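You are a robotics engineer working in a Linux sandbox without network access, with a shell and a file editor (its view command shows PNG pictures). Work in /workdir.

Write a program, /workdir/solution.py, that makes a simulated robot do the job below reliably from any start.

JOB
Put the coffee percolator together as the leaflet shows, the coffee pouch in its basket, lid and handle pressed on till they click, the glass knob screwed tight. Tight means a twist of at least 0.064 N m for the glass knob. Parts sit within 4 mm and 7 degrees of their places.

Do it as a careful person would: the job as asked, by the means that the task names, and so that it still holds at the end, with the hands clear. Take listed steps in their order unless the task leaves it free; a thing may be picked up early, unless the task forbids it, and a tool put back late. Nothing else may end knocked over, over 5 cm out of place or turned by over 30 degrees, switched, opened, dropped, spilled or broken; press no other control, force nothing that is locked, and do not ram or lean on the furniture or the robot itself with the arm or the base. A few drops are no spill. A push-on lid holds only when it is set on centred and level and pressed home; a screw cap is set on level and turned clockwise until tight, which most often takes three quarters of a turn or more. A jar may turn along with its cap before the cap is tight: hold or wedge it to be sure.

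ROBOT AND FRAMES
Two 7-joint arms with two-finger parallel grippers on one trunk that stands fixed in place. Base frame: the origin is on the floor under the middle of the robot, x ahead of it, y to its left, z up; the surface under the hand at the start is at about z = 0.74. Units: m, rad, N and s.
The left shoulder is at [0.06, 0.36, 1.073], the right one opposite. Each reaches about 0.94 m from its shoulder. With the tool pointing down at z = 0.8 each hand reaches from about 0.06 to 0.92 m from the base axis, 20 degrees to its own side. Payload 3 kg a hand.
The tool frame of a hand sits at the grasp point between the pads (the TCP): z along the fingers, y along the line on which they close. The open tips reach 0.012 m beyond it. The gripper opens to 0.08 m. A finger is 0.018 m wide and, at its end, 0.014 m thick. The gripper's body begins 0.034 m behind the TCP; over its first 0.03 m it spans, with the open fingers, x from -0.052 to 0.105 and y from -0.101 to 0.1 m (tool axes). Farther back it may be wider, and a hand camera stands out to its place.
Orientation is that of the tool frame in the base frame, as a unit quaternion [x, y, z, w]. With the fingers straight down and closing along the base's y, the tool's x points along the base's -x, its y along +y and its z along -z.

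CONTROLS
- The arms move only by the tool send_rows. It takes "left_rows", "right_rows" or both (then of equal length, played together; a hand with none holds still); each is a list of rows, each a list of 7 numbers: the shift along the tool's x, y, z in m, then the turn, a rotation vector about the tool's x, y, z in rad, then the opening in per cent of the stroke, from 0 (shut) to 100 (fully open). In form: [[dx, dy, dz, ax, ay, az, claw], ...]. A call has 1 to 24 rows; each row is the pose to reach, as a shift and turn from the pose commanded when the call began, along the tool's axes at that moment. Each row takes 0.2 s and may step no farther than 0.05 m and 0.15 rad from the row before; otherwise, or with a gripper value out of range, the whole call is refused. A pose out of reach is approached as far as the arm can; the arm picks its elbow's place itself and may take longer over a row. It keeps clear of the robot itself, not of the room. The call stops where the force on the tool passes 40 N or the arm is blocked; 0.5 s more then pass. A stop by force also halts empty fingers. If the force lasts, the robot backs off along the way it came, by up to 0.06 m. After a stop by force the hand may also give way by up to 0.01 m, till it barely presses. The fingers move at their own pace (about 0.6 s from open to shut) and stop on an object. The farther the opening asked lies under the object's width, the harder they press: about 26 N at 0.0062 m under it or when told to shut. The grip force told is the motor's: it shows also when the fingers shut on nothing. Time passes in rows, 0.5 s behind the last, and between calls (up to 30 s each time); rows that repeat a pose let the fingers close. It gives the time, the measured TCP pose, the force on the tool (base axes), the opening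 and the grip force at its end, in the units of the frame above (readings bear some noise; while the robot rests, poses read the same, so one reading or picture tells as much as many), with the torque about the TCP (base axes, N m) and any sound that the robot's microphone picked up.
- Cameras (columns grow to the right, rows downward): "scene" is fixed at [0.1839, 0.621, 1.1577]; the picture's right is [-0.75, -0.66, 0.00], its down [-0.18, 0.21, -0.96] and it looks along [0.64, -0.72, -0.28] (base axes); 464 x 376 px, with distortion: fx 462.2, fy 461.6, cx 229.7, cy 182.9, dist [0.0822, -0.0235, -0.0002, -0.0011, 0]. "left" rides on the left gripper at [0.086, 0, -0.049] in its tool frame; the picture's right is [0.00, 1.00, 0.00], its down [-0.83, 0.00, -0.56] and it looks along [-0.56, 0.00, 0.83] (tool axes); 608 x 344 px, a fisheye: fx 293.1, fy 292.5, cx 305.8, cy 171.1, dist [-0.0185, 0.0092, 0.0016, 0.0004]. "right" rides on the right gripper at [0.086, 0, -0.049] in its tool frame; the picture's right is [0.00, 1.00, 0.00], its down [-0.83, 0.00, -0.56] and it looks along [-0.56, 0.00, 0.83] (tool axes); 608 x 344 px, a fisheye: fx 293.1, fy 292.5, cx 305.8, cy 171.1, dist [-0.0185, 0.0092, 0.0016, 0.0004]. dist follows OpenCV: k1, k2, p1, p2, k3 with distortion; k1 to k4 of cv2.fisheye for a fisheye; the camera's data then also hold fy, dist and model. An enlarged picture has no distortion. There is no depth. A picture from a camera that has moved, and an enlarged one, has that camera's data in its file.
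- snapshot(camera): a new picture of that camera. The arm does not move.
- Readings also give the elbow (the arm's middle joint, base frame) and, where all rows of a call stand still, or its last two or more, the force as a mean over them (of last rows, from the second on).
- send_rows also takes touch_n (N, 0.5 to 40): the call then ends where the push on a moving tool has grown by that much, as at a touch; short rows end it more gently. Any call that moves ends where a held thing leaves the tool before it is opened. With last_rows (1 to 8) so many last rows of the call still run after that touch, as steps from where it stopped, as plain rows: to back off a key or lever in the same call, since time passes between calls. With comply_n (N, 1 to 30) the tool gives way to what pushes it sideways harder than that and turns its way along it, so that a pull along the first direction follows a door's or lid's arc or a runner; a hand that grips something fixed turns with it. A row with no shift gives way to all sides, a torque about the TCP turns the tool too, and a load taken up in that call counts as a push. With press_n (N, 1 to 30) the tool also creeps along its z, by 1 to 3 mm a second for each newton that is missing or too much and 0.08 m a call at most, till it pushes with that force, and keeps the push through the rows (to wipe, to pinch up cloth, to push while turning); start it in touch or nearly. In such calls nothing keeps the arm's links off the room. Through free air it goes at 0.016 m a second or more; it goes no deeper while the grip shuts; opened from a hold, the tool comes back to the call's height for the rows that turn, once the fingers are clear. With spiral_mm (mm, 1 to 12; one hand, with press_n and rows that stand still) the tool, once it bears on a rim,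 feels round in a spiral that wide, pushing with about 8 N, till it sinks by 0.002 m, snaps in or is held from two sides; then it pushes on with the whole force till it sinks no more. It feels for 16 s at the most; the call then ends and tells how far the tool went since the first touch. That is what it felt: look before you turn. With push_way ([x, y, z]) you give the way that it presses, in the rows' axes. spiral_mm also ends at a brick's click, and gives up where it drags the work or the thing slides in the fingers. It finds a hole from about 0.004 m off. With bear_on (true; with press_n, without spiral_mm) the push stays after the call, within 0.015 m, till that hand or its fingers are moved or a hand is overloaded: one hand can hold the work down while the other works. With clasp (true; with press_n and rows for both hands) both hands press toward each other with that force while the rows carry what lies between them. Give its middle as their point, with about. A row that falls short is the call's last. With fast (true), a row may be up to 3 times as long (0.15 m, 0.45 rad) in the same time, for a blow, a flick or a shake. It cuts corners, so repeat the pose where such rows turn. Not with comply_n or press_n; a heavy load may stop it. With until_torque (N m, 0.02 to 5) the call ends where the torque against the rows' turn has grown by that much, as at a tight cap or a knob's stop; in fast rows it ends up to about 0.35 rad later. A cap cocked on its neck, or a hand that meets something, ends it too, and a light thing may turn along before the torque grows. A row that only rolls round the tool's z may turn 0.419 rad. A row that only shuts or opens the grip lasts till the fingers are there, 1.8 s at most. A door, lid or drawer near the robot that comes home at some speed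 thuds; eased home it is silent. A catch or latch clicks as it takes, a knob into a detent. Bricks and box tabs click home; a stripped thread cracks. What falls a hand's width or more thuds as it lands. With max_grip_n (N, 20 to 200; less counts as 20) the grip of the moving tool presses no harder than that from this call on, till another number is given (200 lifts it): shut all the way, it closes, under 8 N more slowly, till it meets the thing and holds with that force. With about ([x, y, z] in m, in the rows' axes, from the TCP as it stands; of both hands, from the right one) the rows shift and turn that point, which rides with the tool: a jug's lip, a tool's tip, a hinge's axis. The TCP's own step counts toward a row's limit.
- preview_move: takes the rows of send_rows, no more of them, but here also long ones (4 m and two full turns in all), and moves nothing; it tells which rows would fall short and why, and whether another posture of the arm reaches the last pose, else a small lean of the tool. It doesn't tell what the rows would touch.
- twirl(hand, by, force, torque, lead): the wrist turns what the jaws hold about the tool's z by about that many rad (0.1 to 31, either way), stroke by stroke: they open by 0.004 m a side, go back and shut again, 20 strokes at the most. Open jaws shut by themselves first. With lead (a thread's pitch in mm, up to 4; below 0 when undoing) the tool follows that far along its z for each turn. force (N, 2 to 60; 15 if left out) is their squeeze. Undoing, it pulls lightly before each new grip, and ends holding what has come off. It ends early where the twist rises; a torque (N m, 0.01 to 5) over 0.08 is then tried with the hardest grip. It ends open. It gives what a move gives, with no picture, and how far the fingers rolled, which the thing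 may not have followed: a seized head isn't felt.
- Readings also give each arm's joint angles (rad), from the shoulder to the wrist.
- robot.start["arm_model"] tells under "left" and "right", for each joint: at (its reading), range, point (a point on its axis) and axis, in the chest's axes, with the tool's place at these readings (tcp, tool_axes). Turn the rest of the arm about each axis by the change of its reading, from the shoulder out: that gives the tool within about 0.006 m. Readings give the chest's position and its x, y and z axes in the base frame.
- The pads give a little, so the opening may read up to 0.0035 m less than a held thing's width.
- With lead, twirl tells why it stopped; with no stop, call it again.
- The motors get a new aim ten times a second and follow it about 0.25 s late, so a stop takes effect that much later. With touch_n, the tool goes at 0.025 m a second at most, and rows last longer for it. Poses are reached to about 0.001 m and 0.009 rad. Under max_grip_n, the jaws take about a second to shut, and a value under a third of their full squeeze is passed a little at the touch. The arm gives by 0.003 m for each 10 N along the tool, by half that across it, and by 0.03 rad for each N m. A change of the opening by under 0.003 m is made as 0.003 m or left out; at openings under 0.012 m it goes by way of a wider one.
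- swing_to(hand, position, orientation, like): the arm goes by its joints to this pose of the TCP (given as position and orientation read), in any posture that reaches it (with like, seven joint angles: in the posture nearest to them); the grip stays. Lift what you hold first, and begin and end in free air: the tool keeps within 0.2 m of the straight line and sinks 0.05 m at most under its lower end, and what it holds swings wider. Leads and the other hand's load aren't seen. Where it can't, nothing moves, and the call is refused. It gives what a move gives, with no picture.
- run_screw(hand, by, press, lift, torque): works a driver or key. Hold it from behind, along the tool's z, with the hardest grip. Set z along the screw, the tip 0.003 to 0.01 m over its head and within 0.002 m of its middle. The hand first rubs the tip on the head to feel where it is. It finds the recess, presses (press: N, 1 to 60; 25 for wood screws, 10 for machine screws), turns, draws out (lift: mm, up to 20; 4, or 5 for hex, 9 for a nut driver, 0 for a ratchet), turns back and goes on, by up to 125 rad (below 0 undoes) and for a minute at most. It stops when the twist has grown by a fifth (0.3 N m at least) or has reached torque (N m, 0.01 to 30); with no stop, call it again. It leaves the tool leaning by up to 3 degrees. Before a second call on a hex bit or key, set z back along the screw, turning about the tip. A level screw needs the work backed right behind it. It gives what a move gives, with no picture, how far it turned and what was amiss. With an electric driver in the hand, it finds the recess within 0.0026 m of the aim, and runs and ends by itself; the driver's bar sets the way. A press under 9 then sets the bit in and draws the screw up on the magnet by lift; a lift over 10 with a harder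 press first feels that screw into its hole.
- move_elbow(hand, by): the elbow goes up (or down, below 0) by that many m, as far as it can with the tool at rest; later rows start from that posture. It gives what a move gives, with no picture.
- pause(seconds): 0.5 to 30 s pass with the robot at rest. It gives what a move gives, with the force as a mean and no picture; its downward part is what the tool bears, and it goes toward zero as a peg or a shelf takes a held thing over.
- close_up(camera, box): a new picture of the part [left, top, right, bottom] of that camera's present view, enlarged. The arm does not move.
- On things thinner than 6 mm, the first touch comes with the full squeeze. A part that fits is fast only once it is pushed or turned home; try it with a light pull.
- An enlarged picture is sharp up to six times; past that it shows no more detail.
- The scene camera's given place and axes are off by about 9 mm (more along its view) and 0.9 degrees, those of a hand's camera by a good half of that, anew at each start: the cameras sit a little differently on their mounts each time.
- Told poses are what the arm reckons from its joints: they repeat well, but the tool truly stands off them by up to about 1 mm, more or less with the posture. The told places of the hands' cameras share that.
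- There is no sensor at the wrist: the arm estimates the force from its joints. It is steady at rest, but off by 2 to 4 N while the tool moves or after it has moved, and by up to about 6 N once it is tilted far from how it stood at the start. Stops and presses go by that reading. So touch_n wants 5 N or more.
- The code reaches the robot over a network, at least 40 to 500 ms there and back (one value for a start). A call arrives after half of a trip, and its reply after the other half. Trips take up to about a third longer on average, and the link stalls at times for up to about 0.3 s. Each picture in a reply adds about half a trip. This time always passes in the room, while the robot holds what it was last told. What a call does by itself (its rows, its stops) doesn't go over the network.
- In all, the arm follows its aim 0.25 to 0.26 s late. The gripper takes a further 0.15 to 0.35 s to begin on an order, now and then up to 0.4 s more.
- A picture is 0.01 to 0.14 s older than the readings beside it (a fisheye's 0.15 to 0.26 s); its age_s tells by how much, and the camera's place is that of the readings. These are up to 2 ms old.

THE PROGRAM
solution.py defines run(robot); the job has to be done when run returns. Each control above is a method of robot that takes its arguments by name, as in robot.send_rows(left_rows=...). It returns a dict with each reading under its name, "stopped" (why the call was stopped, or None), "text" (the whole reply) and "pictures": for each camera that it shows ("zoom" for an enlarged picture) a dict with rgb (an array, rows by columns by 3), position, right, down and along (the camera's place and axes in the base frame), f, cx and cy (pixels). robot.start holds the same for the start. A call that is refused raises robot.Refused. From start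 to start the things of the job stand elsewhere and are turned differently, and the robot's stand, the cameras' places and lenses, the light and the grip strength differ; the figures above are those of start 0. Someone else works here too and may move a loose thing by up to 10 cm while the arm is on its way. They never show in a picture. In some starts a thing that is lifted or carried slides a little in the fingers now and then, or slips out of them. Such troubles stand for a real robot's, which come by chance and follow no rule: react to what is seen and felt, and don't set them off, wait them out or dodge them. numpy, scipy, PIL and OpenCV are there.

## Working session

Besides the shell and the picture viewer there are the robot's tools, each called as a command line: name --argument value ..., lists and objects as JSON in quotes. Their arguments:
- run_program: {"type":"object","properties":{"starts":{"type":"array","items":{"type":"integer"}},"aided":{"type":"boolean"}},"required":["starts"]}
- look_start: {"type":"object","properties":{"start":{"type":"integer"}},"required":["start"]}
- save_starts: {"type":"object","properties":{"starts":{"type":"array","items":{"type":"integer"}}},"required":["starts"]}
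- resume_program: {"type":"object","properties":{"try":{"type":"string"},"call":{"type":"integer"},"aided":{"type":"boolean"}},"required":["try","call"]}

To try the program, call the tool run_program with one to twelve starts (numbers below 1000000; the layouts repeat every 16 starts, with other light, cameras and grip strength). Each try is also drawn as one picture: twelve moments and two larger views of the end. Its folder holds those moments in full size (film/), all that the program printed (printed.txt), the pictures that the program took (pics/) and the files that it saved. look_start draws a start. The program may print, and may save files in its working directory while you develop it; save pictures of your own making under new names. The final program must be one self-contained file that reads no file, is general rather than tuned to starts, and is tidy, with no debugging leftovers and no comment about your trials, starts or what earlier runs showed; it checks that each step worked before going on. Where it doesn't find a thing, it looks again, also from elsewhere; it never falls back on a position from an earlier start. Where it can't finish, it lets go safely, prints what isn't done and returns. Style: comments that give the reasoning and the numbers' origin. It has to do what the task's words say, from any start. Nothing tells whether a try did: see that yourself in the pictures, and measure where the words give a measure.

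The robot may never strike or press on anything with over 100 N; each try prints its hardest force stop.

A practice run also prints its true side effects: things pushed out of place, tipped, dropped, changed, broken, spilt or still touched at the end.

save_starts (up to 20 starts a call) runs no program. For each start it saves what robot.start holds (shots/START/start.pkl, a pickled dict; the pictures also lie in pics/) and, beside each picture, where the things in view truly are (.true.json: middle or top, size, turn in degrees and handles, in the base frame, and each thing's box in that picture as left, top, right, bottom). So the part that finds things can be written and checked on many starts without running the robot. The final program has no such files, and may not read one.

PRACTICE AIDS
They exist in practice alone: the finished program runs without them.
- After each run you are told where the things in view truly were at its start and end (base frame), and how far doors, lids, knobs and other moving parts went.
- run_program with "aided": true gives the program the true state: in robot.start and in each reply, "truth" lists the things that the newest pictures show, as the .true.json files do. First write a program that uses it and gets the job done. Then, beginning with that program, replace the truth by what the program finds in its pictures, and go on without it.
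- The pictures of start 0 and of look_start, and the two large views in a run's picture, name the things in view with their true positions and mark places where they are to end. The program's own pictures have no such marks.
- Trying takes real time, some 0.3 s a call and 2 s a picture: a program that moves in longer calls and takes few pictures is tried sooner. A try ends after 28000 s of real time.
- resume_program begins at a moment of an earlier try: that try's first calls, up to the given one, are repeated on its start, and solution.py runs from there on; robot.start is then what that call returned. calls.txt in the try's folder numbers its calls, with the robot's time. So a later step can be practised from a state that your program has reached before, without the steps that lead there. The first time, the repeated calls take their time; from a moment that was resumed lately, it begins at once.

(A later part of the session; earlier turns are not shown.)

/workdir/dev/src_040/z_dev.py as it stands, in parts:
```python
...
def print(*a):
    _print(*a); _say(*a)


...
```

```bash
cd /workdir && sed -n 301,561p src/f_job.py
```

```text
        before = pose.moved(-0.04 * pose.axes[:, 2])
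        self.go(arm, before)
        arm.set_jaws(gape(part.width))
        arm.settle(before, 0.8 * MM)
        arm.send(arm.pose.way_to(pose, 4 * MM), touch_n=8)
        arm.grip(part, place, part.shape.surface(place), part.width)

    # -- fitting

    def aim(self, arm):
        """Measure the held part and what it goes onto from one pose, and give the point for its
        foot. Whatever error the camera has left is then the same for both."""
        part, table = arm.part, self.table
        # Held 35 mm off the pot's axis, the widest part just leaves the stem's tip in sight. That
        # is on the side that it comes from: nothing is carried across the open pot.
        yaw = self.yaw_at_pot(arm, bearing(arm.taken.position - table.places[POT].foot), spare=5 * (part is KNOB))
        top = table.skin(POT)[:, 2].max()
        self.go(arm, arm.upright(at_height(table.places[POT].foot, top + 0.027) + 0.035 * heading(yaw), yaw))
        arm.rest()
        self.measure_load(arm)
        screens = [part.shape.screen(arm.held())]
        pot = self.find_pot(arm.look(table.places[POT].foot + RIM, 0.012), screens)
        if part in (STEM, LID, KNOB):
            return pot.along(part.seat)
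        stem = Place(pot.along(STEM.seat), UP)
        view = arm.look(np.array([stem.along(STEM.shape.height - k) for k in (0, 0.015)]), 0.01)
        stem = locate([view], STEM.shape, stem, (4 * MM, 4 * MM, 0), screens=[below(stem.foot[2] + 0.125), *screens])
        if stem.match < SEEN:
            raise Mishap("the stem doesn't stand in the middle of the pot")
        return stem.along(part.seat - STEM.seat)

    def lower(self, arm, seat, entry, end, step=3 * MM):
        """Bring the held part's foot exactly over the seat, just over the height at which it
        enters, and feel down to the end. Gives how high over the seat it stopped."""
        yaw = arm.pose.yaw
        arm.follow([arm.upright(at_height(seat, max(arm.held().foot[2], seat[2] + entry + 0.012)), yaw)], 0.01)
        arm.settle(arm.upright(seat + (entry + 2.5 * MM) * UP, yaw), 0.3 * MM)
        arm.feel(arm.upright(seat + end * UP, yaw).position[2], step=step)
        return arm.held().foot[2] - seat[2]

    def thread(self, arm):
        """The stem into the pot, or a part down the stem."""
        part = arm.part
        entry = (POT.shape.height if part is STEM else STEM.seat + STEM.shape.height) - part.seat
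        for _ in range(4):
            seat = self.aim(arm)
            # The spring is let go before the palm meets the stem, the pouch before the fingers
            # meet the rim. Both are well on the stem by then, and slide down the last 4 or 5 cm.
            end = {SPRING: 0.04, POUCH: POT.shape.height + TIPS + 1.5 * MM - part.seat - arm.hold.foot[2]}.get(part, -MM)
            if self.lower(arm, seat, entry, end) < entry - 7 * MM:
                arm.release()
                return
            arm.rise(0.02)
        raise Mishap(f"the {part.name} doesn't go in")

    def press_home(self, arm):
        """Push down in small steps till it clicks. The catches take about 18 N."""
        if not self.clicked():
            arm.feel(arm.pose.position[2] - 0.04, force=26, step=MM)
        return self.clicked()

    def put_lid(self, arm):
        for _ in range(4):
            left = self.lower(arm, self.aim(arm), POT.shape.height - LID.seat, -2 * MM, MM)
            # On its catch it stands 1 mm high; cocked on the rim, 4 mm or more.
            if self.clicked() or left < 2.8 * MM and self.press_home(arm):
                arm.release()
                return
            arm.rise(0.02)
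        raise Mishap("the lid doesn't click home")

    def put_knob(self, arm):
        """Into the lid's neck, with a first stroke so that the thread has taken."""
        entry = LID.seat + LID.shape.height - KNOB.seat
        for _ in range(4):
            # On the thread it stands 4 mm high; on the neck's edge, 6 mm.
            if self.lower(arm, self.aim(arm), entry, 0.0, MM) < entry + 3 * MM:
                self.twist(arm, 1.2)
                return
            arm.rise(0.02)
        raise Mishap("the knob doesn't go into the lid")

    def twist(self, arm, angle):
        """One clockwise stroke about the pot's axis, under a push of 10 N."""
        axis = at_height(self.table.places[POT].foot, arm.pose.position[2])
        arm.send([replace(arm.pose, yaw=arm.pose.yaw - spin).putting(arm.pose.inward(axis), axis)
                  for spin in np.linspace(0, angle, 22)[1:]], press_n=10)
        arm.release()
        arm.rise(0.04)

    def screw(self, arm):
        """The arm can't feel a twist as small as the task asks for, but the pot can: pushed
        with 10 N, it takes about 0.3 N m to turn it on the table. So the knob is tight once it
        is all the way down and the pot turns along, and that also brings the pin round."""
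        table, before, tight = self.table, None, False
        start = arm.yaws(table.places[POT].foot).mean() + 1.2
        for _ in range(14):
            self.go(arm, Pose(at_height(table.places[POT].foot, 0.99), start))
            arm.rest()
            view = arm.look(table.places[POT].foot + ring(0.1, 0.09, 12), 0.005)
            pot = self.find_pot(view)
            table.yaw = pot_yaw([view], pot)
            knob = locate([arm.look(KNOB.shape.surface(table.seat(KNOB)), 0.01)], KNOB.shape,
                          Place(pot.along(KNOB.seat + 2 * MM), UP), (0, 0, 5 * MM),
                          screens=[LID.shape.screen(table.seat(LID))])
            if knob.match < 0.7:
                raise Mishap("the knob is not on the lid")
            down = knob.foot[2] - pot.foot[2] < KNOB.seat + 1.5 * MM
            tight = down and (tight or before is not None and abs(wrap(table.yaw - before)) > 0.3)
            if tight and abs(wrap(table.yaw - HANDLE_YAW)) < 0.4:
                return
            before = table.yaw
            self.regrip(arm, KNOB, knob, start)
            self.twist(arm, min(2.4, (table.yaw - HANDLE_YAW) % (2 * np.pi)) if tight else 2.4)
        raise Mishap("the knob doesn't get tight")

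    def hold_pot(self):
        """The pin stands outside the pot's foot, so the push on the handle would tip the pot.
        The left hand bears on the lid's far side with shut fingers, 38 mm out, where it is
        16 mm high under them."""
        arm, table = self.left, self.table
        yaw = self.yaw_at_pot(arm, table.yaw)

        def touch():
            return Pose(table.seat(LID).along(0.016 + TIPS) - 0.038 * heading(yaw), yaw)

        if arm.spare_reach(touch().moved(HOVER * UP)) < 0.005:
            return
        arm.follow(table.route(arm, touch().moved(HOVER * UP)))
        arm.set_jaws(0.0)
        self.find_pot(arm.look(table.places[POT].foot + RIM, 0.012))
        arm.settle(touch().moved(0.02 * UP), MM)
        arm.feel(touch().position[2] - 4 * MM, step=2 * MM)
        arm.send([arm.pose] * 8, press_n=12, bear_on=True)

    def find_pin(self, arm, yaw):
        """From 14 cm back the camera sees the pin over the top of the handle. It takes two
        views, 8 cm apart, to tell how far off it is."""
        table, views = self.table, []
        seat = table.seat(HANDLE)
        for aside in (0.04, -0.04):
            arm.follow([arm.upright(seat.along(0.045) + 0.13 * heading(yaw) + aside * heading(yaw + np.pi / 2), yaw)], 0.02)
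            arm.rest()
            views.append(arm.look(PIN.surface(seat), 0.016))
        pin = locate(views, PIN, seat, (0.015, 0.015, MM))
        if pin.match < SEEN:
            raise Mishap("the pin is not where it was seen")
        table.yaw = bearing(pin.foot - table.places[POT].foot)
        return pin.foot

    def handle_yaw(self):
        """The level hand fits the handle from up to 45 degrees off the way the pin faces."""
        return self.table.yaw + np.clip(wrap(HANDLE_YAW - self.table.yaw), -0.8, 0.8)

    def put_handle(self, arm):
        """With the hand level, down onto the pin."""
        yaw = self.handle_yaw()
        self.go(arm, arm.upright(self.table.seat(HANDLE).along(0.045) + 0.13 * heading(yaw), yaw))
        self.hold_pot()
        for _ in range(3):
            pin = self.find_pin(arm, yaw)
            self.measure_load(arm)
            if self.lower(arm, pin, PIN.height, 0.0, 2 * MM) > PIN.height - 6 * MM:
                arm.send([arm.pose] * 4, press_n=12, spiral_mm=4, push_way=(-arm.hold.axis).tolist())
            if arm.held().foot[2] - pin[2] < PIN.height - 6 * MM:
                break
            arm.rise(pin[2] + 0.045 - arm.held().foot[2])
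        else:
            raise Mishap("the handle doesn't go onto the pin")
        # The smooth wood slides in the grip at about 20 N, so the shut fingers press on its top.
        over = arm.pose.moved((HANDLE.shape.height + arm.hold.foot[0] + 0.02) * UP)
        arm.release()
        if not self.clicked():
            arm.follow([over], 0.02)
            arm.set_jaws(0.0)
            self.press_home(arm)
        arm.follow([over, over.moved(0.06 * heading(yaw))], 0.02)
        if not self.clicked():
            raise Mishap("the handle doesn't click home")

    # -- the steps

    def prepare(self):
        near, far = self.by_nearness()
        if not near.calibrated:
            self.calibrate(near)
        self.place_pot()
        if not far.calibrated:
            self.calibrate(far)
        self.search(POT)  # all else is yet to be placed with the calibrated cameras
        self.table.strangers = Relief(self.table.walls, 0.0)

    def fit(self, part):
        """Bring the part into its place, going on from wherever an earlier try has left it."""
        table, arm = self.table, self.by_nearness()[0]
        if part not in table.fitted:
            if self.place_pot() | (part is KNOB and self.clear_sweep()):
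                self.search(part)
            arm = self.fetch(part)
        elif part in (LID, HANDLE) and not self.clicked():  # it only dropped into place
            arm, yaw = (self.right, self.handle_yaw()) if part is HANDLE else (arm, arm.pose.yaw)
            self.regrip(arm, part, table.seat(part), yaw)
            table.fitted.remove(part)
        if arm.part:
            {LID: self.put_lid, KNOB: self.put_knob, HANDLE: self.put_handle}.get(part, self.thread)(arm)
            table.fitted.append(part)
        if part is KNOB:
            self.screw(arm)
        if not self.is_seated(arm, part):
            raise Mishap(f"the {part.name} doesn't sit in its place")

    def clear_off(self):
        """Empty the hands and park them."""
        for arm in self.arms:
            try:
                if arm.part:
                    self.set_down(arm, arm.taken, arm.taken.position, lambda after: True)
            except Mishap:  # it is gone, or it rests on something: more moves would only drag it
                arm.part = None
            arm.set_jaws(min(0.08, max(0.03, arm.width + 0.008 * (arm.opening == 0))))
        for arm in self.arms:
            self.park(arm)

    def step(self, part):
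        """Do the step for a part. After a mishap all is looked at anew, since what was known
        may be the cause. Tells whether the step is done."""
        self.left.clicked = self.right.clicked = False
        for tries in range(12):
            try:
                self.clear_off()
                if tries or part not in self.table.places:
                    self.search(part)
                    if part is not POT and not self.table.sure_of(part):
                        self.look_in_pot(part)
                if part is POT:
                    self.prepare()
                else:
                    self.fit(part)
                return True
            except self.troubles as trouble:
                print(f"Trouble: {trouble}.")
        return False

    def withdraw(self):
        for _ in range(3):
            try:
                return self.clear_off()
            except self.troubles as trouble:
                print(f"Trouble: {trouble}.")

    def run(self):
        steps = [POT, *STEPS]
        while steps and self.step(steps[0]):
            del steps[0]
        self.withdraw()
        left = [part.name for part in steps if part is not POT]
        print("Not fitted: " + ", ".join(left) + "." if left else "The percolator is put together.")


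def run(robot):
    Job(robot).run()
```

```bash
cd /workdir && cat src/z_dev.py && cat dev/mkres.py && cat build.sh rep.sh && cat dev/ed.py && cat /tmp/s6.py /tmp/s7.py; ls runs | tail -20
```

```text
# ======================================================================== development hooks
import time as _time, traceback as _tb, sys as _sys, pickle as _pickle
np.set_printoptions(precision=4, suppress=True, linewidth=170)
_S = dict(truth={}, calls=0, clock=0.0, n=0, last=None, log=[], surveys=[])
_NAMES = {id(p.shape): p for p in (POT, *STEPS)}


class _Proxy:
    def __init__(self, robot):
        self._r, self.start, self.Refused = robot, robot.start, robot.Refused
        self._take(robot.start)

    def _take(self, r):
        for t in r.get('truth') or []:
            _S['truth'][t['name']] = t
        _S['clock'] = r.get('clock', _S['clock'])

    def __getattr__(self, name):
        def call(**kw):
            _S['calls'] += 1
            r = getattr(self._r, name)(**kw)
            self._take(r)
            heard = [l for l in r['text'].split('\n') if l.startswith('heard')]
            opts = {k: v for k, v in kw.items() if not k.endswith('rows')}
            if name == 'send_rows' and (heard or r['stopped'] or opts):
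                h = 'left' if 'left_rows' in kw else 'right'
                _say('  send', h[0], opts, np.array(r[h + '_position']), 'F', r[h + '_force'], 'w', r[h + '_width'], *heard, (r['stopped'] or '')[:60])
            elif name == 'swing_to':
                _say('  swing', kw['hand'], _S.get('joints', {}).get(kw['hand']), r['stopped'] or '')
            elif heard:
                _say('  ', name, *heard)
            _S['joints'] = {h: r.get(h + '_joint angles') for h in ('left', 'right')}
            return r
        return call


def _say(*a):
    _print('[%d %.0fs]' % (_S['calls'], _S['clock']), *a, file=_OUT, flush=True)


_print, _OUT = print, open('dev.txt', 'w')


def print(*a):
    _print(*a); _say(*a)


def _true(part):
    for n, t in _S['truth'].items():
        if n.endswith(part.name) and 'burner' not in n:
            return t


_locate = locate


def locate(views, shape, place, spans, lean=0.0, screens=()):
    r = _locate(views, shape, place, spans, lean, screens)
    who = _sys._getframe(1).f_code.co_name
    if who == 'calibrate':
        return r
    if who == '<genexpr>':
        who = _sys._getframe(2).f_code.co_name
    part = _NAMES.get(id(shape)); name = part.name if part else 'pin'; t = part and _true(part); err = ''
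    if t:
        c = np.array(t['centre']) + (0.002 * heading(np.radians(t['yaw'])) if part is POT else 0)
        err = 'err %s tilt %s' % (np.round((middle(part, r) - c) / MM, 1), t['tilt'])
        a = [a for a in _S['job'].arms if a.part is part]
        if a and who == 'measure_load':
            err += ' TRUE-vs-grip(tool) %s' % np.round((a[0].pose.inward(c) - middle(part, a[0].hold)) / MM, 1)
    _say('  see', who, name, 'm%.2f' % r.match, 'at', r.foot, 'moved', np.round((r.foot - place.foot) / MM, 1), 'lean %.1f' % np.degrees(np.arccos(min(1, r.axis @ place.axis))), err)
    v = views[0]; im = v.picture['rgb'].copy()
    P, W = visible_edges(v, shape, r, 7 * v.pixel_size(r.foot), screens)
    if len(P):
        f, n, s = v.nearest_edges(P, W, max(1.8, shape.rough / v.pixel_size(r.foot)))
        for u, ss in zip(v.pixels(P), s):
            cv2.circle(im, tuple(np.round(u * 16).astype(int).tolist()), 14, (0, 255, 0) if ss > .25 else (255, 0, 0), -1, cv2.LINE_AA, 4)
    cv2.putText(im, '%d %s %s %.2f' % (_S['calls'], who, name, r.match), (4, 22), 0, 0.7, (255, 255, 0), 2)
    _S['n'] += 1
    cv2.imwrite('see_%03d_%03d_%s_%s.jpg' % (_S['calls'], _S['n'], who, name), im[..., ::-1])
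    _S['log'].append(dict(call=_S['calls'], who=who, name=name, place=(place.foot, place.axis), found=(r.foot, r.axis, r.match), truth=t,
                          arms={a.name: (a.pose.position, a.pose.angles(), a.width, a.mount, a.part and a.part.name, a.hold and (a.hold.foot, a.hold.axis)) for a in _S['job'].arms},
                          arm=_S.get('arm'), pot=_S['job'].table.places[POT].foot if POT in _S['job'].table.places else None, yaw=_S['job'].table.yaw))
    return r


def _wrap(cls, name, before=None, after=None):
    f = getattr(cls, name)

    def g(self, *a, **k):
        if before: before(self, *a, **k)
        r = f(self, *a, **k)
        if after: after(self, r, *a, **k)
        return r
    setattr(cls, name, g)


def _desc(g):
    return 'None' if g is None else '%s%s tilt%.0f roll%.0f yaw%.0f cost%.1f' % (g.arm.name, '' if g.direct else '*', *np.degrees([g.pose.tilt, g.pose.roll, g.pose.yaw]), g.cost)


_wrap(Arm, 'zoom', before=lambda s, *a: _S.update(arm=s.name))
def _surveyed(s, r, views):
    bad = ['WRONG %s true %s' % (p.name, _true(p)['centre']) for p in (POT, *STEPS) if p not in s.fitted and _true(p)
           and (p not in s.places or gap(middle(p, s.places[p]), _true(p)['centre']) > 0.02)]
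    _say('survey', len(views), *bad, 'front %.3f yaw %.0f' % (s.front, np.degrees(s.yaw)), *['%s %.2f (%.3f,%.3f)%s' % (p.name[:3], q.match, *middle(p, q)[:2], ' LIES' * bool(q.lies() and p is not HANDLE)) for p, q in s.places.items()])
    _S['surveys'].append(dict(call=_S['calls'], fitted=[p.name for p in s.fitted], truth=dict(_S['truth']), views=[v.note for v in views]))


_wrap(Table, 'survey', after=_surveyed)
_wrap(Arm, 'zoom', after=lambda s, v, *a: setattr(v, 'note', (_S['calls'], s.pose.position, s.pose.angles(), s.width, s.mount)))
_wrap(Job, 'calibrate', after=lambda s, r, arm: _say('calibrated', arm.name, np.round(arm.mount * 1e3, 1), s.table.places[POT].foot, 'miss %.2f' % (_S['miss'] * 1e3)))
_wrap(Job, 'pick', after=lambda s, r, part, *a, **k: _say('picked', part.name, _desc(r), 'hold', np.round(r.arm.hold.foot * 1e3, 1)))
_wrap(Job, 'set_down', after=lambda s, r, arm, *a: _say('set down at', arm.pose.position))
_wrap(Job, 'fit', before=lambda s, part: _say('=== FIT', part.name))
_wrap(Job, 'lower', after=lambda s, r, arm, seat, entry, end, *a: _say('lowered: left %.1f (entry %.1f end %.1f)' % (r * 1e3, entry * 1e3, end * 1e3), 'xy off', np.round((arm.held().foot - seat)[:2] * 1e3, 2), 'hold', np.round(arm.hold.foot * 1e3, 1), np.round(arm.hold.axis, 3)))
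_wrap(Job, 'is_seated', after=lambda s, r, arm, part: _say('seated', part.name, r, _true(part) and {k: _true(part)[k] for k in ('centre', 'tilt', 'foot_top_z')}))
_wrap(Arm, 'settle', before=lambda s, *a: _S.update(c0=_S['calls']), after=lambda s, r, goal, *a: _say('  settled in', _S['calls'] - _S['c0'], np.round((s.pose.position - goal.position) * 1e3, 2), np.round((s.pose.angles() - goal.angles()) * 1e3, 1)))
_calibrate, _pot_yaw = calibrate, pot_yaw


def calibrate(*a):
    r = _calibrate(*a); _S['miss'] = r[2]
    return r


def pot_yaw(*a):
    r = _pot_yaw(*a); t = _true(POT)
    _say('  pot yaw %.0f' % np.degrees(r), t and t['yaw'])
    return r


def run(robot):
    t0 = _time.time()
    try:
        _S['job'] = Job(_Proxy(robot))
        _S['job'].run()
    except Exception:
        print(_tb.format_exc()[-1500:])
    _pickle.dump(_S['log'], open('log.pkl', 'wb')); _pickle.dump(_S['surveys'], open('surveys.pkl', 'wb'))
    _say('FINAL', *['%s %s t%s' % (p.name, _true(p)['centre'], _true(p)['tilt']) for p in (POT, *STEPS) if _true(p)])
    _say('END real %.0fs cpu %.0fs' % (_time.time() - t0, _time.process_time()))
"""mkres.py RUN CALL [snippet.py]: dev build that takes up a run's state at CALL, then runs the snippet (default: go on)"""
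import sys,re,glob,subprocess,pickle
run,call=sys.argv[1],int(sys.argv[2]); snip=open(sys.argv[3]).read() if len(sys.argv)>3 else 'go_on()'
d=glob.glob('/workdir/runs/'+run)[0]; mounts={}; fitted=[]; survey=None
for l in open(d+'/dev.txt'):
    m=re.match(r'\[(\d+) ',l)
    if not m or int(m.group(1))>call: continue
    m=re.search(r'calibrated (\w+) \[([^\]]*)\]',l)
    if m: mounts[m.group(1)]=[float(x)/1e3 for x in m.group(2).split()]
    m=re.search(r'seated (\w+) True',l)
    if m and m.group(1) not in fitted: fitted.append(m.group(1))
E=([e for e in pickle.load(open(d+"/log.pkl","rb")) if e["call"]<=call and e["pot"] is not None] or pickle.load(open(d+"/log.pkl","rb"))[:1])[-1]
subprocess.run(['/workdir/build.sh','dev'])
open('/workdir/solution.py','a').write(f'''

def run(robot):
    t0 = _time.time()
    p = _Proxy(robot)
    p.start = dict(p.pause(seconds=0.5)); p.start['pictures'] = {{h: p.snapshot(camera=h)['pictures'][h] for h in ('left', 'right')}}
    job = _S['job'] = Job(p); table = job.table; P = {{q.name: q for q in (POT, *STEPS)}}
    for arm in job.arms:
        arm.mount, arm.calibrated, arm.opening = np.array({mounts}[arm.name]), True, arm.width
        arm.pose = replace(arm.pose, yaw=arm.yaws(arm.pose.position).mean()); arm.read(p.start)
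    table.fitted = [P[n] for n in {fitted}]
    table.places[POT], table.yaw, table.front = Place(np.array({E['pot'].tolist()}), UP), {float(E['yaw'])}, 0.53
    def go_on(count=9):
        for part in [q for q in STEPS if q not in table.fitted][:count]:
            if not job.step(part): print('FAILED', part.name); break
        job.withdraw()
    try:
        exec({snip!r}, {{**globals(), **locals()}})
    except Exception:
        print(chr(10).join(l[:200] for l in _tb.format_exc().split(chr(10))[-12:]))
    _pickle.dump(_S['log'], open('log.pkl', 'wb')); _pickle.dump(_S['surveys'], open('surveys.pkl', 'wb'))
    _say('FINAL', *['%s %s t%s' % (p.name, _true(p)['centre'], _true(p)['tilt']) for p in (POT, *STEPS) if _true(p)])
''')
print(mounts.keys(),fitted)
#!/bin/bash
# build.sh [dev]: join the modules into solution.py
cd /workdir; cat src/[a-y]_*.py > solution.py; [ "$1" = dev ] && cat src/z_dev.py >> solution.py; python3 -m py_compile solution.py && wc -l solution.py
#!/bin/bash
# rep.sh RUN [regex]: the main lines of each start of a run
for d in /workdir/runs/$1_*; do echo "##### $d"; grep -E "${2:-Trouble|Traceback|Error|Mishap|seated .* False|doesn|END|thud|TRUE|lowered|set down}" $d/dev.txt | cut -c1-${3:-200}; done
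def sub(p,*pairs):
    p='/workdir/src/'+p; s=open(p).read()
    for a,b in zip(pairs[::2],pairs[1::2]):
        assert s.count(a)==1,(a,s.count(a)); s=s.replace(a,b)
    open(p,'w').write(s)
def between(p,a,b,new):
    p='/workdir/src/'+p; s=open(p).read(); i=s.index(a); j=s.index(b,i) if b else len(s)
    open(p,'w').write(s[:i]+new+s[j:])
def drop(part,off=0.0):
    job.search(part); arm=job.fetch(part); job.aim(arm)
    if off: arm.follow([arm.pose.moved(off*heading(arm.pose.yaw))])
    arm.release(); arm.rise(.06); p.pause(seconds=2); p.snapshot(camera='scene'); im=p.snapshot(camera=arm.name)['pictures'][arm.name]['rgb']; cv2.imwrite('drop_%s.png'%part.name,im[...,::-1])
    t=_true(part); print('DROPPED',part.name,np.round(np.array(t['centre'])-table.places[POT].foot,3),t['tilt'])
def drop(part,off=0.0):
    job.search(part); arm=job.fetch(part); job.aim(arm)
    if off: arm.follow([arm.pose.moved(off*heading(arm.pose.yaw))])
    arm.release(); arm.rise(.06); p.pause(seconds=2); p.snapshot(camera='scene'); im=p.snapshot(camera=arm.name)['pictures'][arm.name]['rgb']; cv2.imwrite('drop_%s.png'%part.name,im[...,::-1])
    t=_true(part); print('DROPPED',part.name,np.round(np.array(t['centre'])-table.places[POT].foot,3),t['tilt'])
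k=int(np.searchsorted([230,300,360,420,470,530,600],p.start['clock'])); table.fitted[:]=STEPS[:k]
drop(STEPS[k])
038_start34
039_start34
040_start16
040_start18
040_start22
040_start32
040_start38
040_start42
040_start44
040_start46
040_start49
040_start51
040_start53
040_start55
041_start38
042_start38
043_start38
044_start38
045_start38
046_start38
```

```bash
cd /workdir && for r in 043 045; do echo "## $r"; tail -22 runs/${r}_start38/dev.txt | cut -c1-220; tail -12 runs/${r}_start38/calls.txt | cut -c1-250; done
```

```text
## 043
[12 413s]   swing left [0.143, -0.475, -0.3, 2.559, -0.162, 1.044, -0.045] 
[18 425s]   pot yaw 84 85.0
[18 425s] survey 4 front 0.530 yaw 84 pot 0.80 (0.672,0.032) lid 1.43 (0.743,-0.271) pou 0.96 (0.763,0.288) pla 1.25 (0.669,-0.405) kno 1.34 (0.699,-0.149) han 0.99 (0.860,-0.188)
[20 435s]   swing right [-0.079, -0.45, -0.094, 2.559, -0.045, 1.037, -0.14] 
[25 445s]   see best pouch m0.72 at [0.7635 0.2889 0.74  ] moved [0.5 0.6 0. ] lean 0.0 err [ 1.5 -0.1  0. ] tilt 0
[26 448s]   settled in 1 [0.64 0.4  0.3 ] [-0.4  6.1 -1.7]
[27 451s]   send l {'touch_n': 8} [0.7636 0.2892 0.7567] F [1.4, 0.6, 0.0] w 0.0746 
[28 453s]   send l {'max_grip_n': 20} [0.7636 0.2895 0.7568] F [1.5, 0.5, -0.1] w 0.0529 
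[28 453s] picked pouch left tilt0 roll0 yaw-6 cost0.0 hold [ 0.2 -0.6 16.8]
[38 466s]   File "<string>", line 7, in <module>
  File "<string>", line 2, in drop
  File "solution.py", line 1468, in aim
    self.go(arm, arm.upright(at_height(table.places[POT].foot, top + 0.027) + 0.035 * heading(yaw), yaw))
    ~~~~~~~^^^^^^^^^^^^^^^^^^^^^^^^^^^^^^^^^^^^^^^^^^^^^^^^^^^^^^^^^^^^^^^^^^^^^^^^^^^^^^^^^^^^^^^^^^^^^^
  File "solution.py", line 1194, in go
    arm.follow(self.table.route(arm, goal))
    ~~~~~~~~~~^^^^^^^^^^^^^^^^^^^^^^^^^^^^^
  File "solution.py", line 735, in follow
    raise Mishap(f"the {self.name} arm fell short")
<run_path>.Mishap: the left arm fell short

[38 466s] FINAL pot [0.671, 0.03, 0.809] t0 stem [0.671, 0.031, 0.815] t0 spring [0.671, 0.031, 0.815] t0 basket [0.672, 0.031, 0.844] t0 pouch [0.681, 0.076, 0.926] t1 plate [0.669, -0.404, 0.748] t0 lid [0.743, -0.27, 
208 450.7 s send_rows
209 452.8 s send_rows
210 457.0 s send_rows
211 458.0 s send_rows
212 459.1 s send_rows
213 460.2 s send_rows
214 461.3 s send_rows
215 462.4 s send_rows
216 463.4 s send_rows
217 464.4 s send_rows
218 465.4 s send_rows
219 466.4 s send_rows
## 045
[6 513s]   swing right [0.38, -0.531, -0.524, 2.559, -0.295, 1.065, 0.066] 
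[15 534s]   swing left [0.021, -0.459, -0.19, 2.56, -0.093, 1.031, -0.098] 
[21 546s]   pot yaw 84 85.0
[21 546s] survey 4 front 0.530 yaw 84 pot 0.88 (0.672,0.032) lid 1.44 (0.743,-0.271) kno 1.38 (0.698,-0.149) han 1.02 (0.861,-0.188)
[25 558s]   see best lid m0.82 at [ 0.7425 -0.2706  0.74  ] moved [-0.6  0.8 -0. ] lean 0.0 err [-0.5 -0.6 -0. ] tilt 0
[26 560s]   settled in 1 [ 0.09 -0.26 -0.3 ] [-0.9 -2.1 -1.9]
[27 563s]   send r {'touch_n': 8} [ 0.743  -0.2703  0.7741] F [-1.6, -0.2, 1.1] w 0.0483 
[28 565s]   send r {'max_grip_n': 200} [ 0.7429 -0.2703  0.774 ] F [-1.8, -0.4, 1.2] w 0.0304 
[28 565s] picked lid right tilt0 roll0 yaw7 cost0.0 hold [ 0.4 -0.2 34. ]
[38 579s]   File "<string>", line 7, in <module>
  File "<string>", line 2, in drop
  File "solution.py", line 1468, in aim
    self.go(arm, arm.upright(at_height(table.places[POT].foot, top + 0.027) + 0.035 * heading(yaw), yaw))
    ~~~~~~~^^^^^^^^^^^^^^^^^^^^^^^^^^^^^^^^^^^^^^^^^^^^^^^^^^^^^^^^^^^^^^^^^^^^^^^^^^^^^^^^^^^^^^^^^^^^^^
  File "solution.py", line 1194, in go
    arm.follow(self.table.route(arm, goal))
    ~~~~~~~~~~^^^^^^^^^^^^^^^^^^^^^^^^^^^^^
  File "solution.py", line 735, in follow
    raise Mishap(f"the {self.name} arm fell short")
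<run_path>.Mishap: the right arm fell short

[38 579s] FINAL pot [0.671, 0.03, 0.809] t0 stem [0.671, 0.031, 0.815] t0 basket [0.672, 0.032, 0.844] t0 pouch [0.673, 0.033, 0.84] t0 plate [0.671, 0.031, 0.872] t0 lid [0.685, -0.026, 0.93] t2 knob [0.699, -0.148, 0.7
272 562.8 s send_rows
273 564.8 s send_rows
274 569.2 s send_rows
275 570.2 s send_rows
276 571.3 s send_rows
277 572.3 s send_rows
278 573.3 s send_rows
279 574.4 s send_rows
280 575.5 s send_rows
281 576.5 s send_rows
282 577.5 s send_rows
283 578.6 s send_rows
```

```bash
cd /workdir && cat > solution.py <<'EOF'
import numpy as np
from scipy.spatial.transform import Rotation as R
def run(robot):
    r=robot.pause(seconds=0.5); print(r['text'])
    p=np.array(r['left_position']); A=R.from_quat(r['left_orientation']).as_matrix()
    d=(np.array([0.684,0.05,p[2]])-p)@A
    row=[[*d,0,0,0,0]]
    print(robot.preview_move(left_rows=row)['text'])
    print(robot.send_rows(left_rows=row)['text'])
    print(robot.start.get('arm_model'))
EOF
grep -n "pouch left\|picked lid\|swing" runs/040_start38/dev.txt | cut -c1-150
```

```text
1:[4 8s]   swing left [0.0, -0.459, -0.169, 2.562, -0.087, 1.035, -0.106] 
2:[6 12s]   swing right [-0.024, -0.459, -0.145, 2.562, -0.075, 1.033, -0.117] 
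3:[15 33s]   swing left [0.035, -0.459, -0.195, 2.559, -0.105, 1.038, -0.086] 
6:[23 57s]   swing right [-0.084, -0.454, -0.089, 2.562, -0.045, 1.033, -0.141] 
8:[48 112s]   swing left [-0.387, -0.459, 0.199, 2.557, 0.098, 1.04, -0.253] 
10:[73 169s]   swing right [-0.335, -0.457, 0.148, 2.564, 0.077, 1.033, -0.241] 
11:[82 189s]   swing left [0.014, -0.459, -0.178, 2.557, -0.098, 1.038, -0.099] 
14:[92 215s]   swing right [-0.087, -0.45, -0.091, 2.559, -0.044, 1.035, -0.148] 
30:[124 280s]   swing right [0.171, -0.476, -0.328, 2.557, -0.173, 1.044, -0.033] 
47:[155 342s]   swing left [0.454, -0.545, -0.586, 2.55, -0.337, 1.084, 0.098] 
63:[186 400s]   swing left [0.311, -0.501, -0.459, 2.552, -0.25, 1.061, 0.024] 
69:[194 418s] picked pouch left tilt0 roll0 yaw-6 cost0.0 hold [ 0.1 -0.  17.4]
79:[218 456s]   swing left [0.389, -0.525, -0.532, 2.553, -0.293, 1.068, 0.061] 
95:[250 513s]   swing right [0.38, -0.524, -0.522, 2.553, -0.29, 1.068, 0.061] 
101:[258 530s] picked lid right tilt0 roll0 yaw7 cost0.0 hold [ 0.1  0.1 34.2]
111:[282 574s]   swing right [0.319, -0.506, -0.466, 2.555, -0.258, 1.061, 0.033] 
165:[391 787s]   swing right [-0.202, -0.454, 0.026, 2.56, 0.01, 1.035, -0.183] 
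206:[443 906s]   swing left [-0.017, -0.463, -0.152, 2.569, -0.079, 1.026, -0.117] 
210:[454 935s]   swing right [-0.754, -0.531, 0.541, 2.555, 0.298, 1.065, -0.426] 
```

resume_program --try "043_start38" --call 212 --aided true

```text
start 38: the program ran to its end; ended at 462 s after 3 calls; force stops 0; side effects: perc coffee is still touched; picture: runs/047_start38/film.png
truly, at the start (base frame, m): percolator pot middle [0.671, 0.03, 0.809], turned 85.0 degrees; pump stem middle [0.792, -0.066, 0.811], turned -2.0 degrees; basket spring middle [0.775, 0.097, 0.749], turned 19.0 degrees; coffee basket middle [0.646, 0.275, 0.76], turned 10.0 degrees; coffee pouch middle [0.762, 0.289, 0.753], turned 131.0 degrees; spreader plate middle [0.669, -0.404, 0.748], turned -159.0 degrees; percolator lid middle [0.743, -0.27, 0.756], turned -96.0 degrees; glass knob middle [0.699, -0.148, 0.756], turned -117.0 degrees; wooden handle middle [0.863, -0.189, 0.753], turned -135.0 degrees
truly, at the end (base frame, m): percolator pot middle [0.671, 0.03, 0.809], turned 85.0 degrees; pump stem middle [0.671, 0.031, 0.815], turned -67.0 degrees; coffee basket middle [0.672, 0.031, 0.844], turned 97.0 degrees; coffee pouch middle [0.682, 0.073, 0.926], turned -151.0 degrees; spreader plate middle [0.669, -0.404, 0.748], turned -159.0 degrees; percolator lid middle [0.743, -0.27, 0.756], turned -96.0 degrees; glass knob middle [0.699, -0.148, 0.756], turned -117.0 degrees; wooden handle middle [0.863, -0.189, 0.753], turned -135.0 degrees; leaflet middle [1.042, -0.137, 0.873], turned -95.0 degrees
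ock: 461.8
left_position: [0.6826, 0.0744, 0.9293]
left_orientation: [-0.592, 0.806, 0.001, -0.004]
left_force: [2.4, 2.1, 0.7]
left_torque: [-0.23, 0.13, -0.03]
left_width: 0.0512
left_finger_force: 19.5
left_joint angles: [2.857, -0.801, -2.231, 1.597, -0.686, 1.096, 2.075]
left_elbow: [0.33, 0.3711, 1.2572]
left hand out of reach, approached as far as the arm can: row 1 (row 1: joint 1, 7 at its end (1 is at the shoulder); short by 0.025 m and 0.0 rad)
right_position: [0.4504, -0.4302, 1.0597]
right_orientation: [0.0, 1.0, 0.002, -0.002]
right_force: [-1.9, -0.2, 1.2]
right_torque: [-0.1, -0.28, -0.02]
right_width: 0.0303
right_finger_force: 0.1
right_joint angles: [-0.017, -0.454, -0.152, 2.557, -0.075, 1.038, -0.115]
right_elbow: [-0.0051, -0.3709, 1.3931]
left joints allow a turn about the tool's z of: [5.934, 0.0]
chest position: [0.0, -0.0, 1.0729]
chest axes: [[1.0, 0.0, 0.0], [0.0, 1.0, 0.0], [0.0, 0.0, 1.0]]
{'left': {'at': [0.19321, -0.11327, 0.08639, 2.13628, 0.011, 1.11841, 0.27419], 'range': [[-2.86234, 2.86234], [-1.72788, 1.72788], [-2.86234, 2.86234], [0.10472, 3.03687], [-2.86234, 2.86234], [-0.57596, 3.12414], [-3.64774, 2.07694]], 'point': [[0.06, 0.36, 0.0], [0.06, 0.36, 0.0], [0.0249, 0.3669, 0.314], [0.1037, 0.3442, 0.3233], [0.4706, 0.24, 0.2296], [0.4706, 0.24, 0.2296], [0.5553, 0.2161, 0.1226]], 'axis': [[0.0, 0.0, -1.0], [0.1921, 0.9814, 0.0], [0.111, -0.0217, -0.9936], [0.2755, 0.9613, 0.0098], [-0.8657, 0.2437, 0.4372], [0.2709, 0.9626, -0.0002], [0.0001, 0.0002, 1.0]], 'slides': [False, False, False, False, False, False, False], 'tcp': [0.5553, 0.2161, 0.0226], 'tool_axes': [[-1.0, 0.0001, 0.0001], [0.0001, 1.0, -0.0002], [-0.0001, -0.0002, -1.0]]}, 'right': {'at': [0.1686, -0.32393, 0.11711, 2.53893, 0.0459, 0.92485, 0.2522], 'range': [[-2.86234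, 2.86234], [-1.72788, 1.72788], [-2.86234, 2.86234], [0.10472, 3.03687], [-2.86234, 2.86234], [-0.57596, 3.12414], [-3.64774, 2.07694]], 'point': [[0.06, -0.36, 0.0], [0.06, -0.36, 0.0], [-0.0392, -0.3769, 0.2996], [0.0358, -0.3543, 0.3256], [0.3799, -0.2619, 0.1604], [0.3799, -0.2619, 0.1604], [0.4651, -0.24, 0.0534]], 'axis': [[0.0, 0.0, 1.0], [-0.1678, 0.9858, 0.0], [-0.3138, -0.0534, 0.948], [-0.2759, 0.9605, -0.0372], [0.7735, 0.1989, -0.6017], [-0.2494, 0.9684, -0.0005], [0.0004, -0.0004, -1.0]], 'slides': [False, False, False, False, False, False, False], 'tcp': [0.4652, -0.24, -0.0466], 'tool_axes': [[-1.0, 0.0001, -0.0004], [0.0001, 1.0, -0.0004], [0.0004, -0.0004, -1.0]]}}
```

```bash
cd /workdir && grep -l "fell short" runs/*/dev.txt; cat > solution.py <<'EOF'
import numpy as np
from scipy.spatial.transform import Rotation as R
np.set_printoptions(precision=3,suppress=True,linewidth=200)
def run(robot):
    S={'r':robot.start}
    def goto(h,goal,yaw,n=3,say=True):
        for k in range(20):
            r=S['r']; p=np.array(r[h+'_position']); A=R.from_quat(r[h+'_orientation'])
            B=R.from_euler('ZXY',[yaw,0,np.pi]); d=(np.array(goal)-p)@A.as_matrix(); w=(A.inv()*B).as_rotvec()
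            N=int(max(np.linalg.norm(d)/.02,np.linalg.norm(w)/.1))+1
            rows=[[*(d*i/N),*(w*i/N),50] for i in range(1,min(N,n)+1)]
            S['r']=r=robot.send_rows(**{h+'_rows':rows})
            if say: print(h,np.array(r[h+'_position']),np.array(r[h+'_joint angles']),np.array(r[h+'_elbow']))
            if N<=n: break
    def unwind(h,like):
        r=S['r']; S['r']=r=robot.swing_to(hand=h,position=r[h+'_position'],orientation=r[h+'_orientation'],like=list(like))
        print('SWUNG',np.array(r[h+'_joint angles']),np.array(r[h+'_elbow']))
    print(robot.start['left_joint angles'])
    for like in (robot.start['left_joint angles'],[0.311, -0.501, -0.459, 2.552, -0.25, 1.061, 0.024]):
        goto('left',[.45,.43,1.06],0,24); unwind('left',like)
        goto('left',[.76,.29,.98],0); goto('left',[.68,.06,.98],1.2); goto('left',[.45,.43,1.06],0,6)
EOF
```

```text
runs/030_start32/dev.txt
runs/032_start32/dev.txt
runs/034_start34/dev.txt
runs/043_start38/dev.txt
runs/045_start38/dev.txt
```

run_program --starts '[38]' --aided true

```text
start 38: the program ran to its end; ended at 57 s after 34 calls; force stops 0; side effects: none; picture: runs/048_start38/film.png
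truly, at the start (base frame, m): percolator pot middle [0.671, 0.03, 0.809], turned 85.0 degrees; pump stem middle [0.792, -0.066, 0.811], turned -2.0 degrees; basket spring middle [0.775, 0.097, 0.749], turned 19.0 degrees; coffee basket middle [0.646, 0.275, 0.76], turned 10.0 degrees; coffee pouch middle [0.762, 0.289, 0.753], turned 131.0 degrees; spreader plate middle [0.669, -0.404, 0.748], turned -159.0 degrees; percolator lid middle [0.743, -0.27, 0.756], turned -96.0 degrees; glass knob middle [0.699, -0.148, 0.756], turned -117.0 degrees; wooden handle middle [0.863, -0.189, 0.753], turned -135.0 degrees
truly, at the end (base frame, m): percolator pot middle [0.671, 0.03, 0.809], turned 85.0 degrees; pump stem middle [0.792, -0.066, 0.811], turned -2.0 degrees; basket spring middle [0.775, 0.097, 0.749], turned 19.0 degrees; coffee basket middle [0.646, 0.275, 0.76], turned 10.0 degrees; coffee pouch middle [0.762, 0.289, 0.753], turned 131.0 degrees; spreader plate middle [0.669, -0.404, 0.748], turned -159.0 degrees; percolator lid middle [0.743, -0.27, 0.756], turned -96.0 degrees; glass knob middle [0.699, -0.148, 0.756], turned -117.0 degrees; wooden handle middle [0.863, -0.189, 0.753], turned -135.0 degrees; burner grate middle [0.735, 0.728, 0.965], turned 0.0 degrees; burner cap middle [0.734, 0.728, 0.954], turned 0.0 degrees
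332 1.296]
left [0.742 0.236 0.98 ] [ 0.237  0.527 -0.07   1.559  0.04   1.052  0.435] [0.285 0.312 1.305]
left [0.724 0.184 0.98 ] [ 0.339  0.504 -0.094  1.599  0.052  1.035  0.785] [0.275 0.293 1.31 ]
left [0.705 0.131 0.981] [ 0.44   0.497 -0.117  1.611  0.061  1.031  1.14 ] [0.266 0.274 1.312]
left [0.686 0.077 0.98 ] [ 0.538  0.515 -0.138  1.583  0.077  1.054  1.487] [0.261 0.254 1.308]
left [0.68  0.061 0.98 ] [ 0.567  0.518 -0.143  1.581  0.086  1.049  1.595] [0.258 0.248 1.307]
left [0.62  0.156 1.001] [ 0.485  0.211 -0.143  1.986  0.04   0.939  1.206] [0.195 0.302 1.365]
left [0.56  0.254 1.022] [ 0.4   -0.052 -0.19   2.262 -0.005  0.932  0.785] [0.125 0.349 1.393]
left [0.5   0.349 1.043] [ 0.321 -0.302 -0.286  2.459 -0.101  0.976  0.361] [0.05  0.388 1.398]
left [0.449 0.431 1.06 ] [ 0.244 -0.492 -0.4    2.56  -0.215  1.051 -0.002] [-0.012  0.411  1.387]
left [0.45  0.429 1.06 ] [ 0.246 -0.489 -0.396  2.557 -0.215  1.051  0.003] [-0.011  0.411  1.388]
SWUNG [ 0.274 -0.496 -0.422  2.557 -0.23   1.054  0.016] [-0.012  0.415  1.387]
left [0.502 0.407 1.046] [ 0.333 -0.304 -0.419  2.438 -0.152  0.99   0.017] [0.049 0.399 1.397]
left [0.553 0.383 1.033] [ 0.374 -0.126 -0.41   2.306 -0.066  0.953  0.007] [0.105 0.378 1.396]
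left [0.605 0.359 1.021] [ 0.391  0.051 -0.393  2.147  0.019  0.949 -0.009] [0.157 0.354 1.385]
left [0.657 0.337 1.006] [ 0.384  0.227 -0.363  1.963  0.093  0.97  -0.019] [0.206 0.332 1.364]
left [0.708 0.314 0.993] [ 0.4    0.401 -0.374  1.756  0.173  1.016 -0.042] [0.251 0.312 1.334]
left [0.761 0.289 0.98 ] [ 0.368  0.588 -0.339  1.497  0.209  1.089 -0.012] [0.294 0.299 1.293]
left [0.741 0.236 0.98 ] [ 0.478  0.553 -0.367  1.56   0.216  1.065  0.335] [0.279 0.28  1.301]
left [0.724 0.184 0.98 ] [ 0.583  0.539 -0.393  1.588  0.223  1.061  0.684] [0.268 0.261 1.305]
left [0.705 0.131 0.981] [ 0.682  0.536 -0.414  1.597  0.237  1.061  1.033] [0.257 0.243 1.306]
left [0.686 0.078 0.981] [ 0.78   0.548 -0.436  1.587  0.253  1.065  1.391] [0.247 0.224 1.304]
left [0.68  0.06  0.979] [ 0.838  0.564 -0.476  1.578  0.284  1.07   1.485] [0.243 0.214 1.301]
left [0.62  0.156 1.   ] [ 0.824  0.239 -0.501  1.983  0.141  0.946  1.136] [0.188 0.28  1.363]
left [0.56  0.253 1.022] [ 0.757 -0.061 -0.543  2.264 -0.037  0.93   0.812] [0.127 0.356 1.393]
left [0.501 0.35  1.043] [ 0.691 -0.36  -0.642  2.454 -0.248  0.995  0.476] [0.054 0.429 1.392]
left [0.449 0.43  1.061] [ 0.567 -0.593 -0.689  2.546 -0.41   1.105  0.157] [-0.016  0.471  1.371]
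```

```bash
cd /workdir && head -24 runs/048_start38/printed.txt; grep -n "fell short" -B3 runs/030_start32/dev.txt | head -20 | cut -c1-200
```

```text
[0.194, -0.113, 0.087, 2.136, 0.01, 1.119, 0.274]
left [0.45  0.43  1.061] [ 0.002 -0.459 -0.169  2.56  -0.086  1.035 -0.108] [-0.007  0.374  1.392]
SWUNG [ 0.    -0.459 -0.169  2.56  -0.087  1.035 -0.108] [-0.007  0.374  1.392]
left [0.501 0.406 1.047] [ 0.04  -0.283 -0.138  2.443 -0.047  0.983 -0.068] [0.051 0.372 1.399]
left [0.553 0.384 1.034] [ 0.068 -0.117 -0.113  2.306 -0.016  0.953 -0.037] [0.105 0.366 1.396]
left [0.605 0.36  1.021] [ 0.089  0.045 -0.089  2.149  0.005  0.949 -0.005] [0.157 0.359 1.385]
left [0.655 0.337 1.008] [ 0.106  0.208 -0.07   1.97   0.017  0.967  0.026] [0.205 0.35  1.365]
left [0.708 0.313 0.993] [ 0.12   0.38  -0.056  1.754  0.023  1.011  0.056] [0.253 0.341 1.336]
left [0.761 0.29  0.981] [ 0.134  0.564 -0.044  1.499  0.026  1.082  0.084] [0.297 0.332 1.296]
left [0.742 0.236 0.98 ] [ 0.237  0.527 -0.07   1.559  0.04   1.052  0.435] [0.285 0.312 1.305]
left [0.724 0.184 0.98 ] [ 0.339  0.504 -0.094  1.599  0.052  1.035  0.785] [0.275 0.293 1.31 ]
left [0.705 0.131 0.981] [ 0.44   0.497 -0.117  1.611  0.061  1.031  1.14 ] [0.266 0.274 1.312]
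left [0.686 0.077 0.98 ] [ 0.538  0.515 -0.138  1.583  0.077  1.054  1.487] [0.261 0.254 1.308]
left [0.68  0.061 0.98 ] [ 0.567  0.518 -0.143  1.581  0.086  1.049  1.595] [0.258 0.248 1.307]
left [0.62  0.156 1.001] [ 0.485  0.211 -0.143  1.986  0.04   0.939  1.206] [0.195 0.302 1.365]
left [0.56  0.254 1.022] [ 0.4   -0.052 -0.19   2.262 -0.005  0.932  0.785] [0.125 0.349 1.393]
left [0.5   0.349 1.043] [ 0.321 -0.302 -0.286  2.459 -0.101  0.976  0.361] [0.05  0.388 1.398]
left [0.449 0.431 1.06 ] [ 0.244 -0.492 -0.4    2.56  -0.215  1.051 -0.002] [-0.012  0.411  1.387]
left [0.45  0.429 1.06 ] [ 0.246 -0.489 -0.396  2.557 -0.215  1.051  0.003] [-0.011  0.411  1.388]
SWUNG [ 0.274 -0.496 -0.422  2.557 -0.23   1.054  0.016] [-0.012  0.415  1.387]
left [0.502 0.407 1.046] [ 0.333 -0.304 -0.419  2.438 -0.152  0.99   0.017] [0.049 0.399 1.397]
left [0.553 0.383 1.033] [ 0.374 -0.126 -0.41   2.306 -0.066  0.953  0.007] [0.105 0.378 1.396]
left [0.605 0.359 1.021] [ 0.391  0.051 -0.393  2.147  0.019  0.949 -0.009] [0.157 0.354 1.385]
left [0.657 0.337 1.006] [ 0.384  0.227 -0.363  1.963  0.093  0.97  -0.019] [0.206 0.332 1.364]
215-[542 1151s] survey 4 WRONG handle true [0.911, -0.04, 0.753] front 0.530 yaw -102 pot 0.72 (0.684,-0.017) han 0.47 (0.914,-0.061)
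216-[556 1188s]   pot yaw -102 -102.0
217-[556 1188s] survey 8 WRONG handle true [0.911, -0.04, 0.753] front 0.530 yaw -102 pot 0.79 (0.684,-0.017) han 0.47 (0.914,-0.061)
218:[570 1220s] Trouble: the left arm fell short.
219:[585 1239s] Trouble: the left arm fell short.
220:[600 1259s] Trouble: the left arm fell short.
221:[615 1278s] Trouble: the left arm fell short.
222:[630 1297s] Trouble: the left arm fell short.
223:[645 1317s] Trouble: the left arm fell short.
224:[660 1336s] Trouble: the left arm fell short.
225:[675 1355s] Trouble: the left arm fell short.
```

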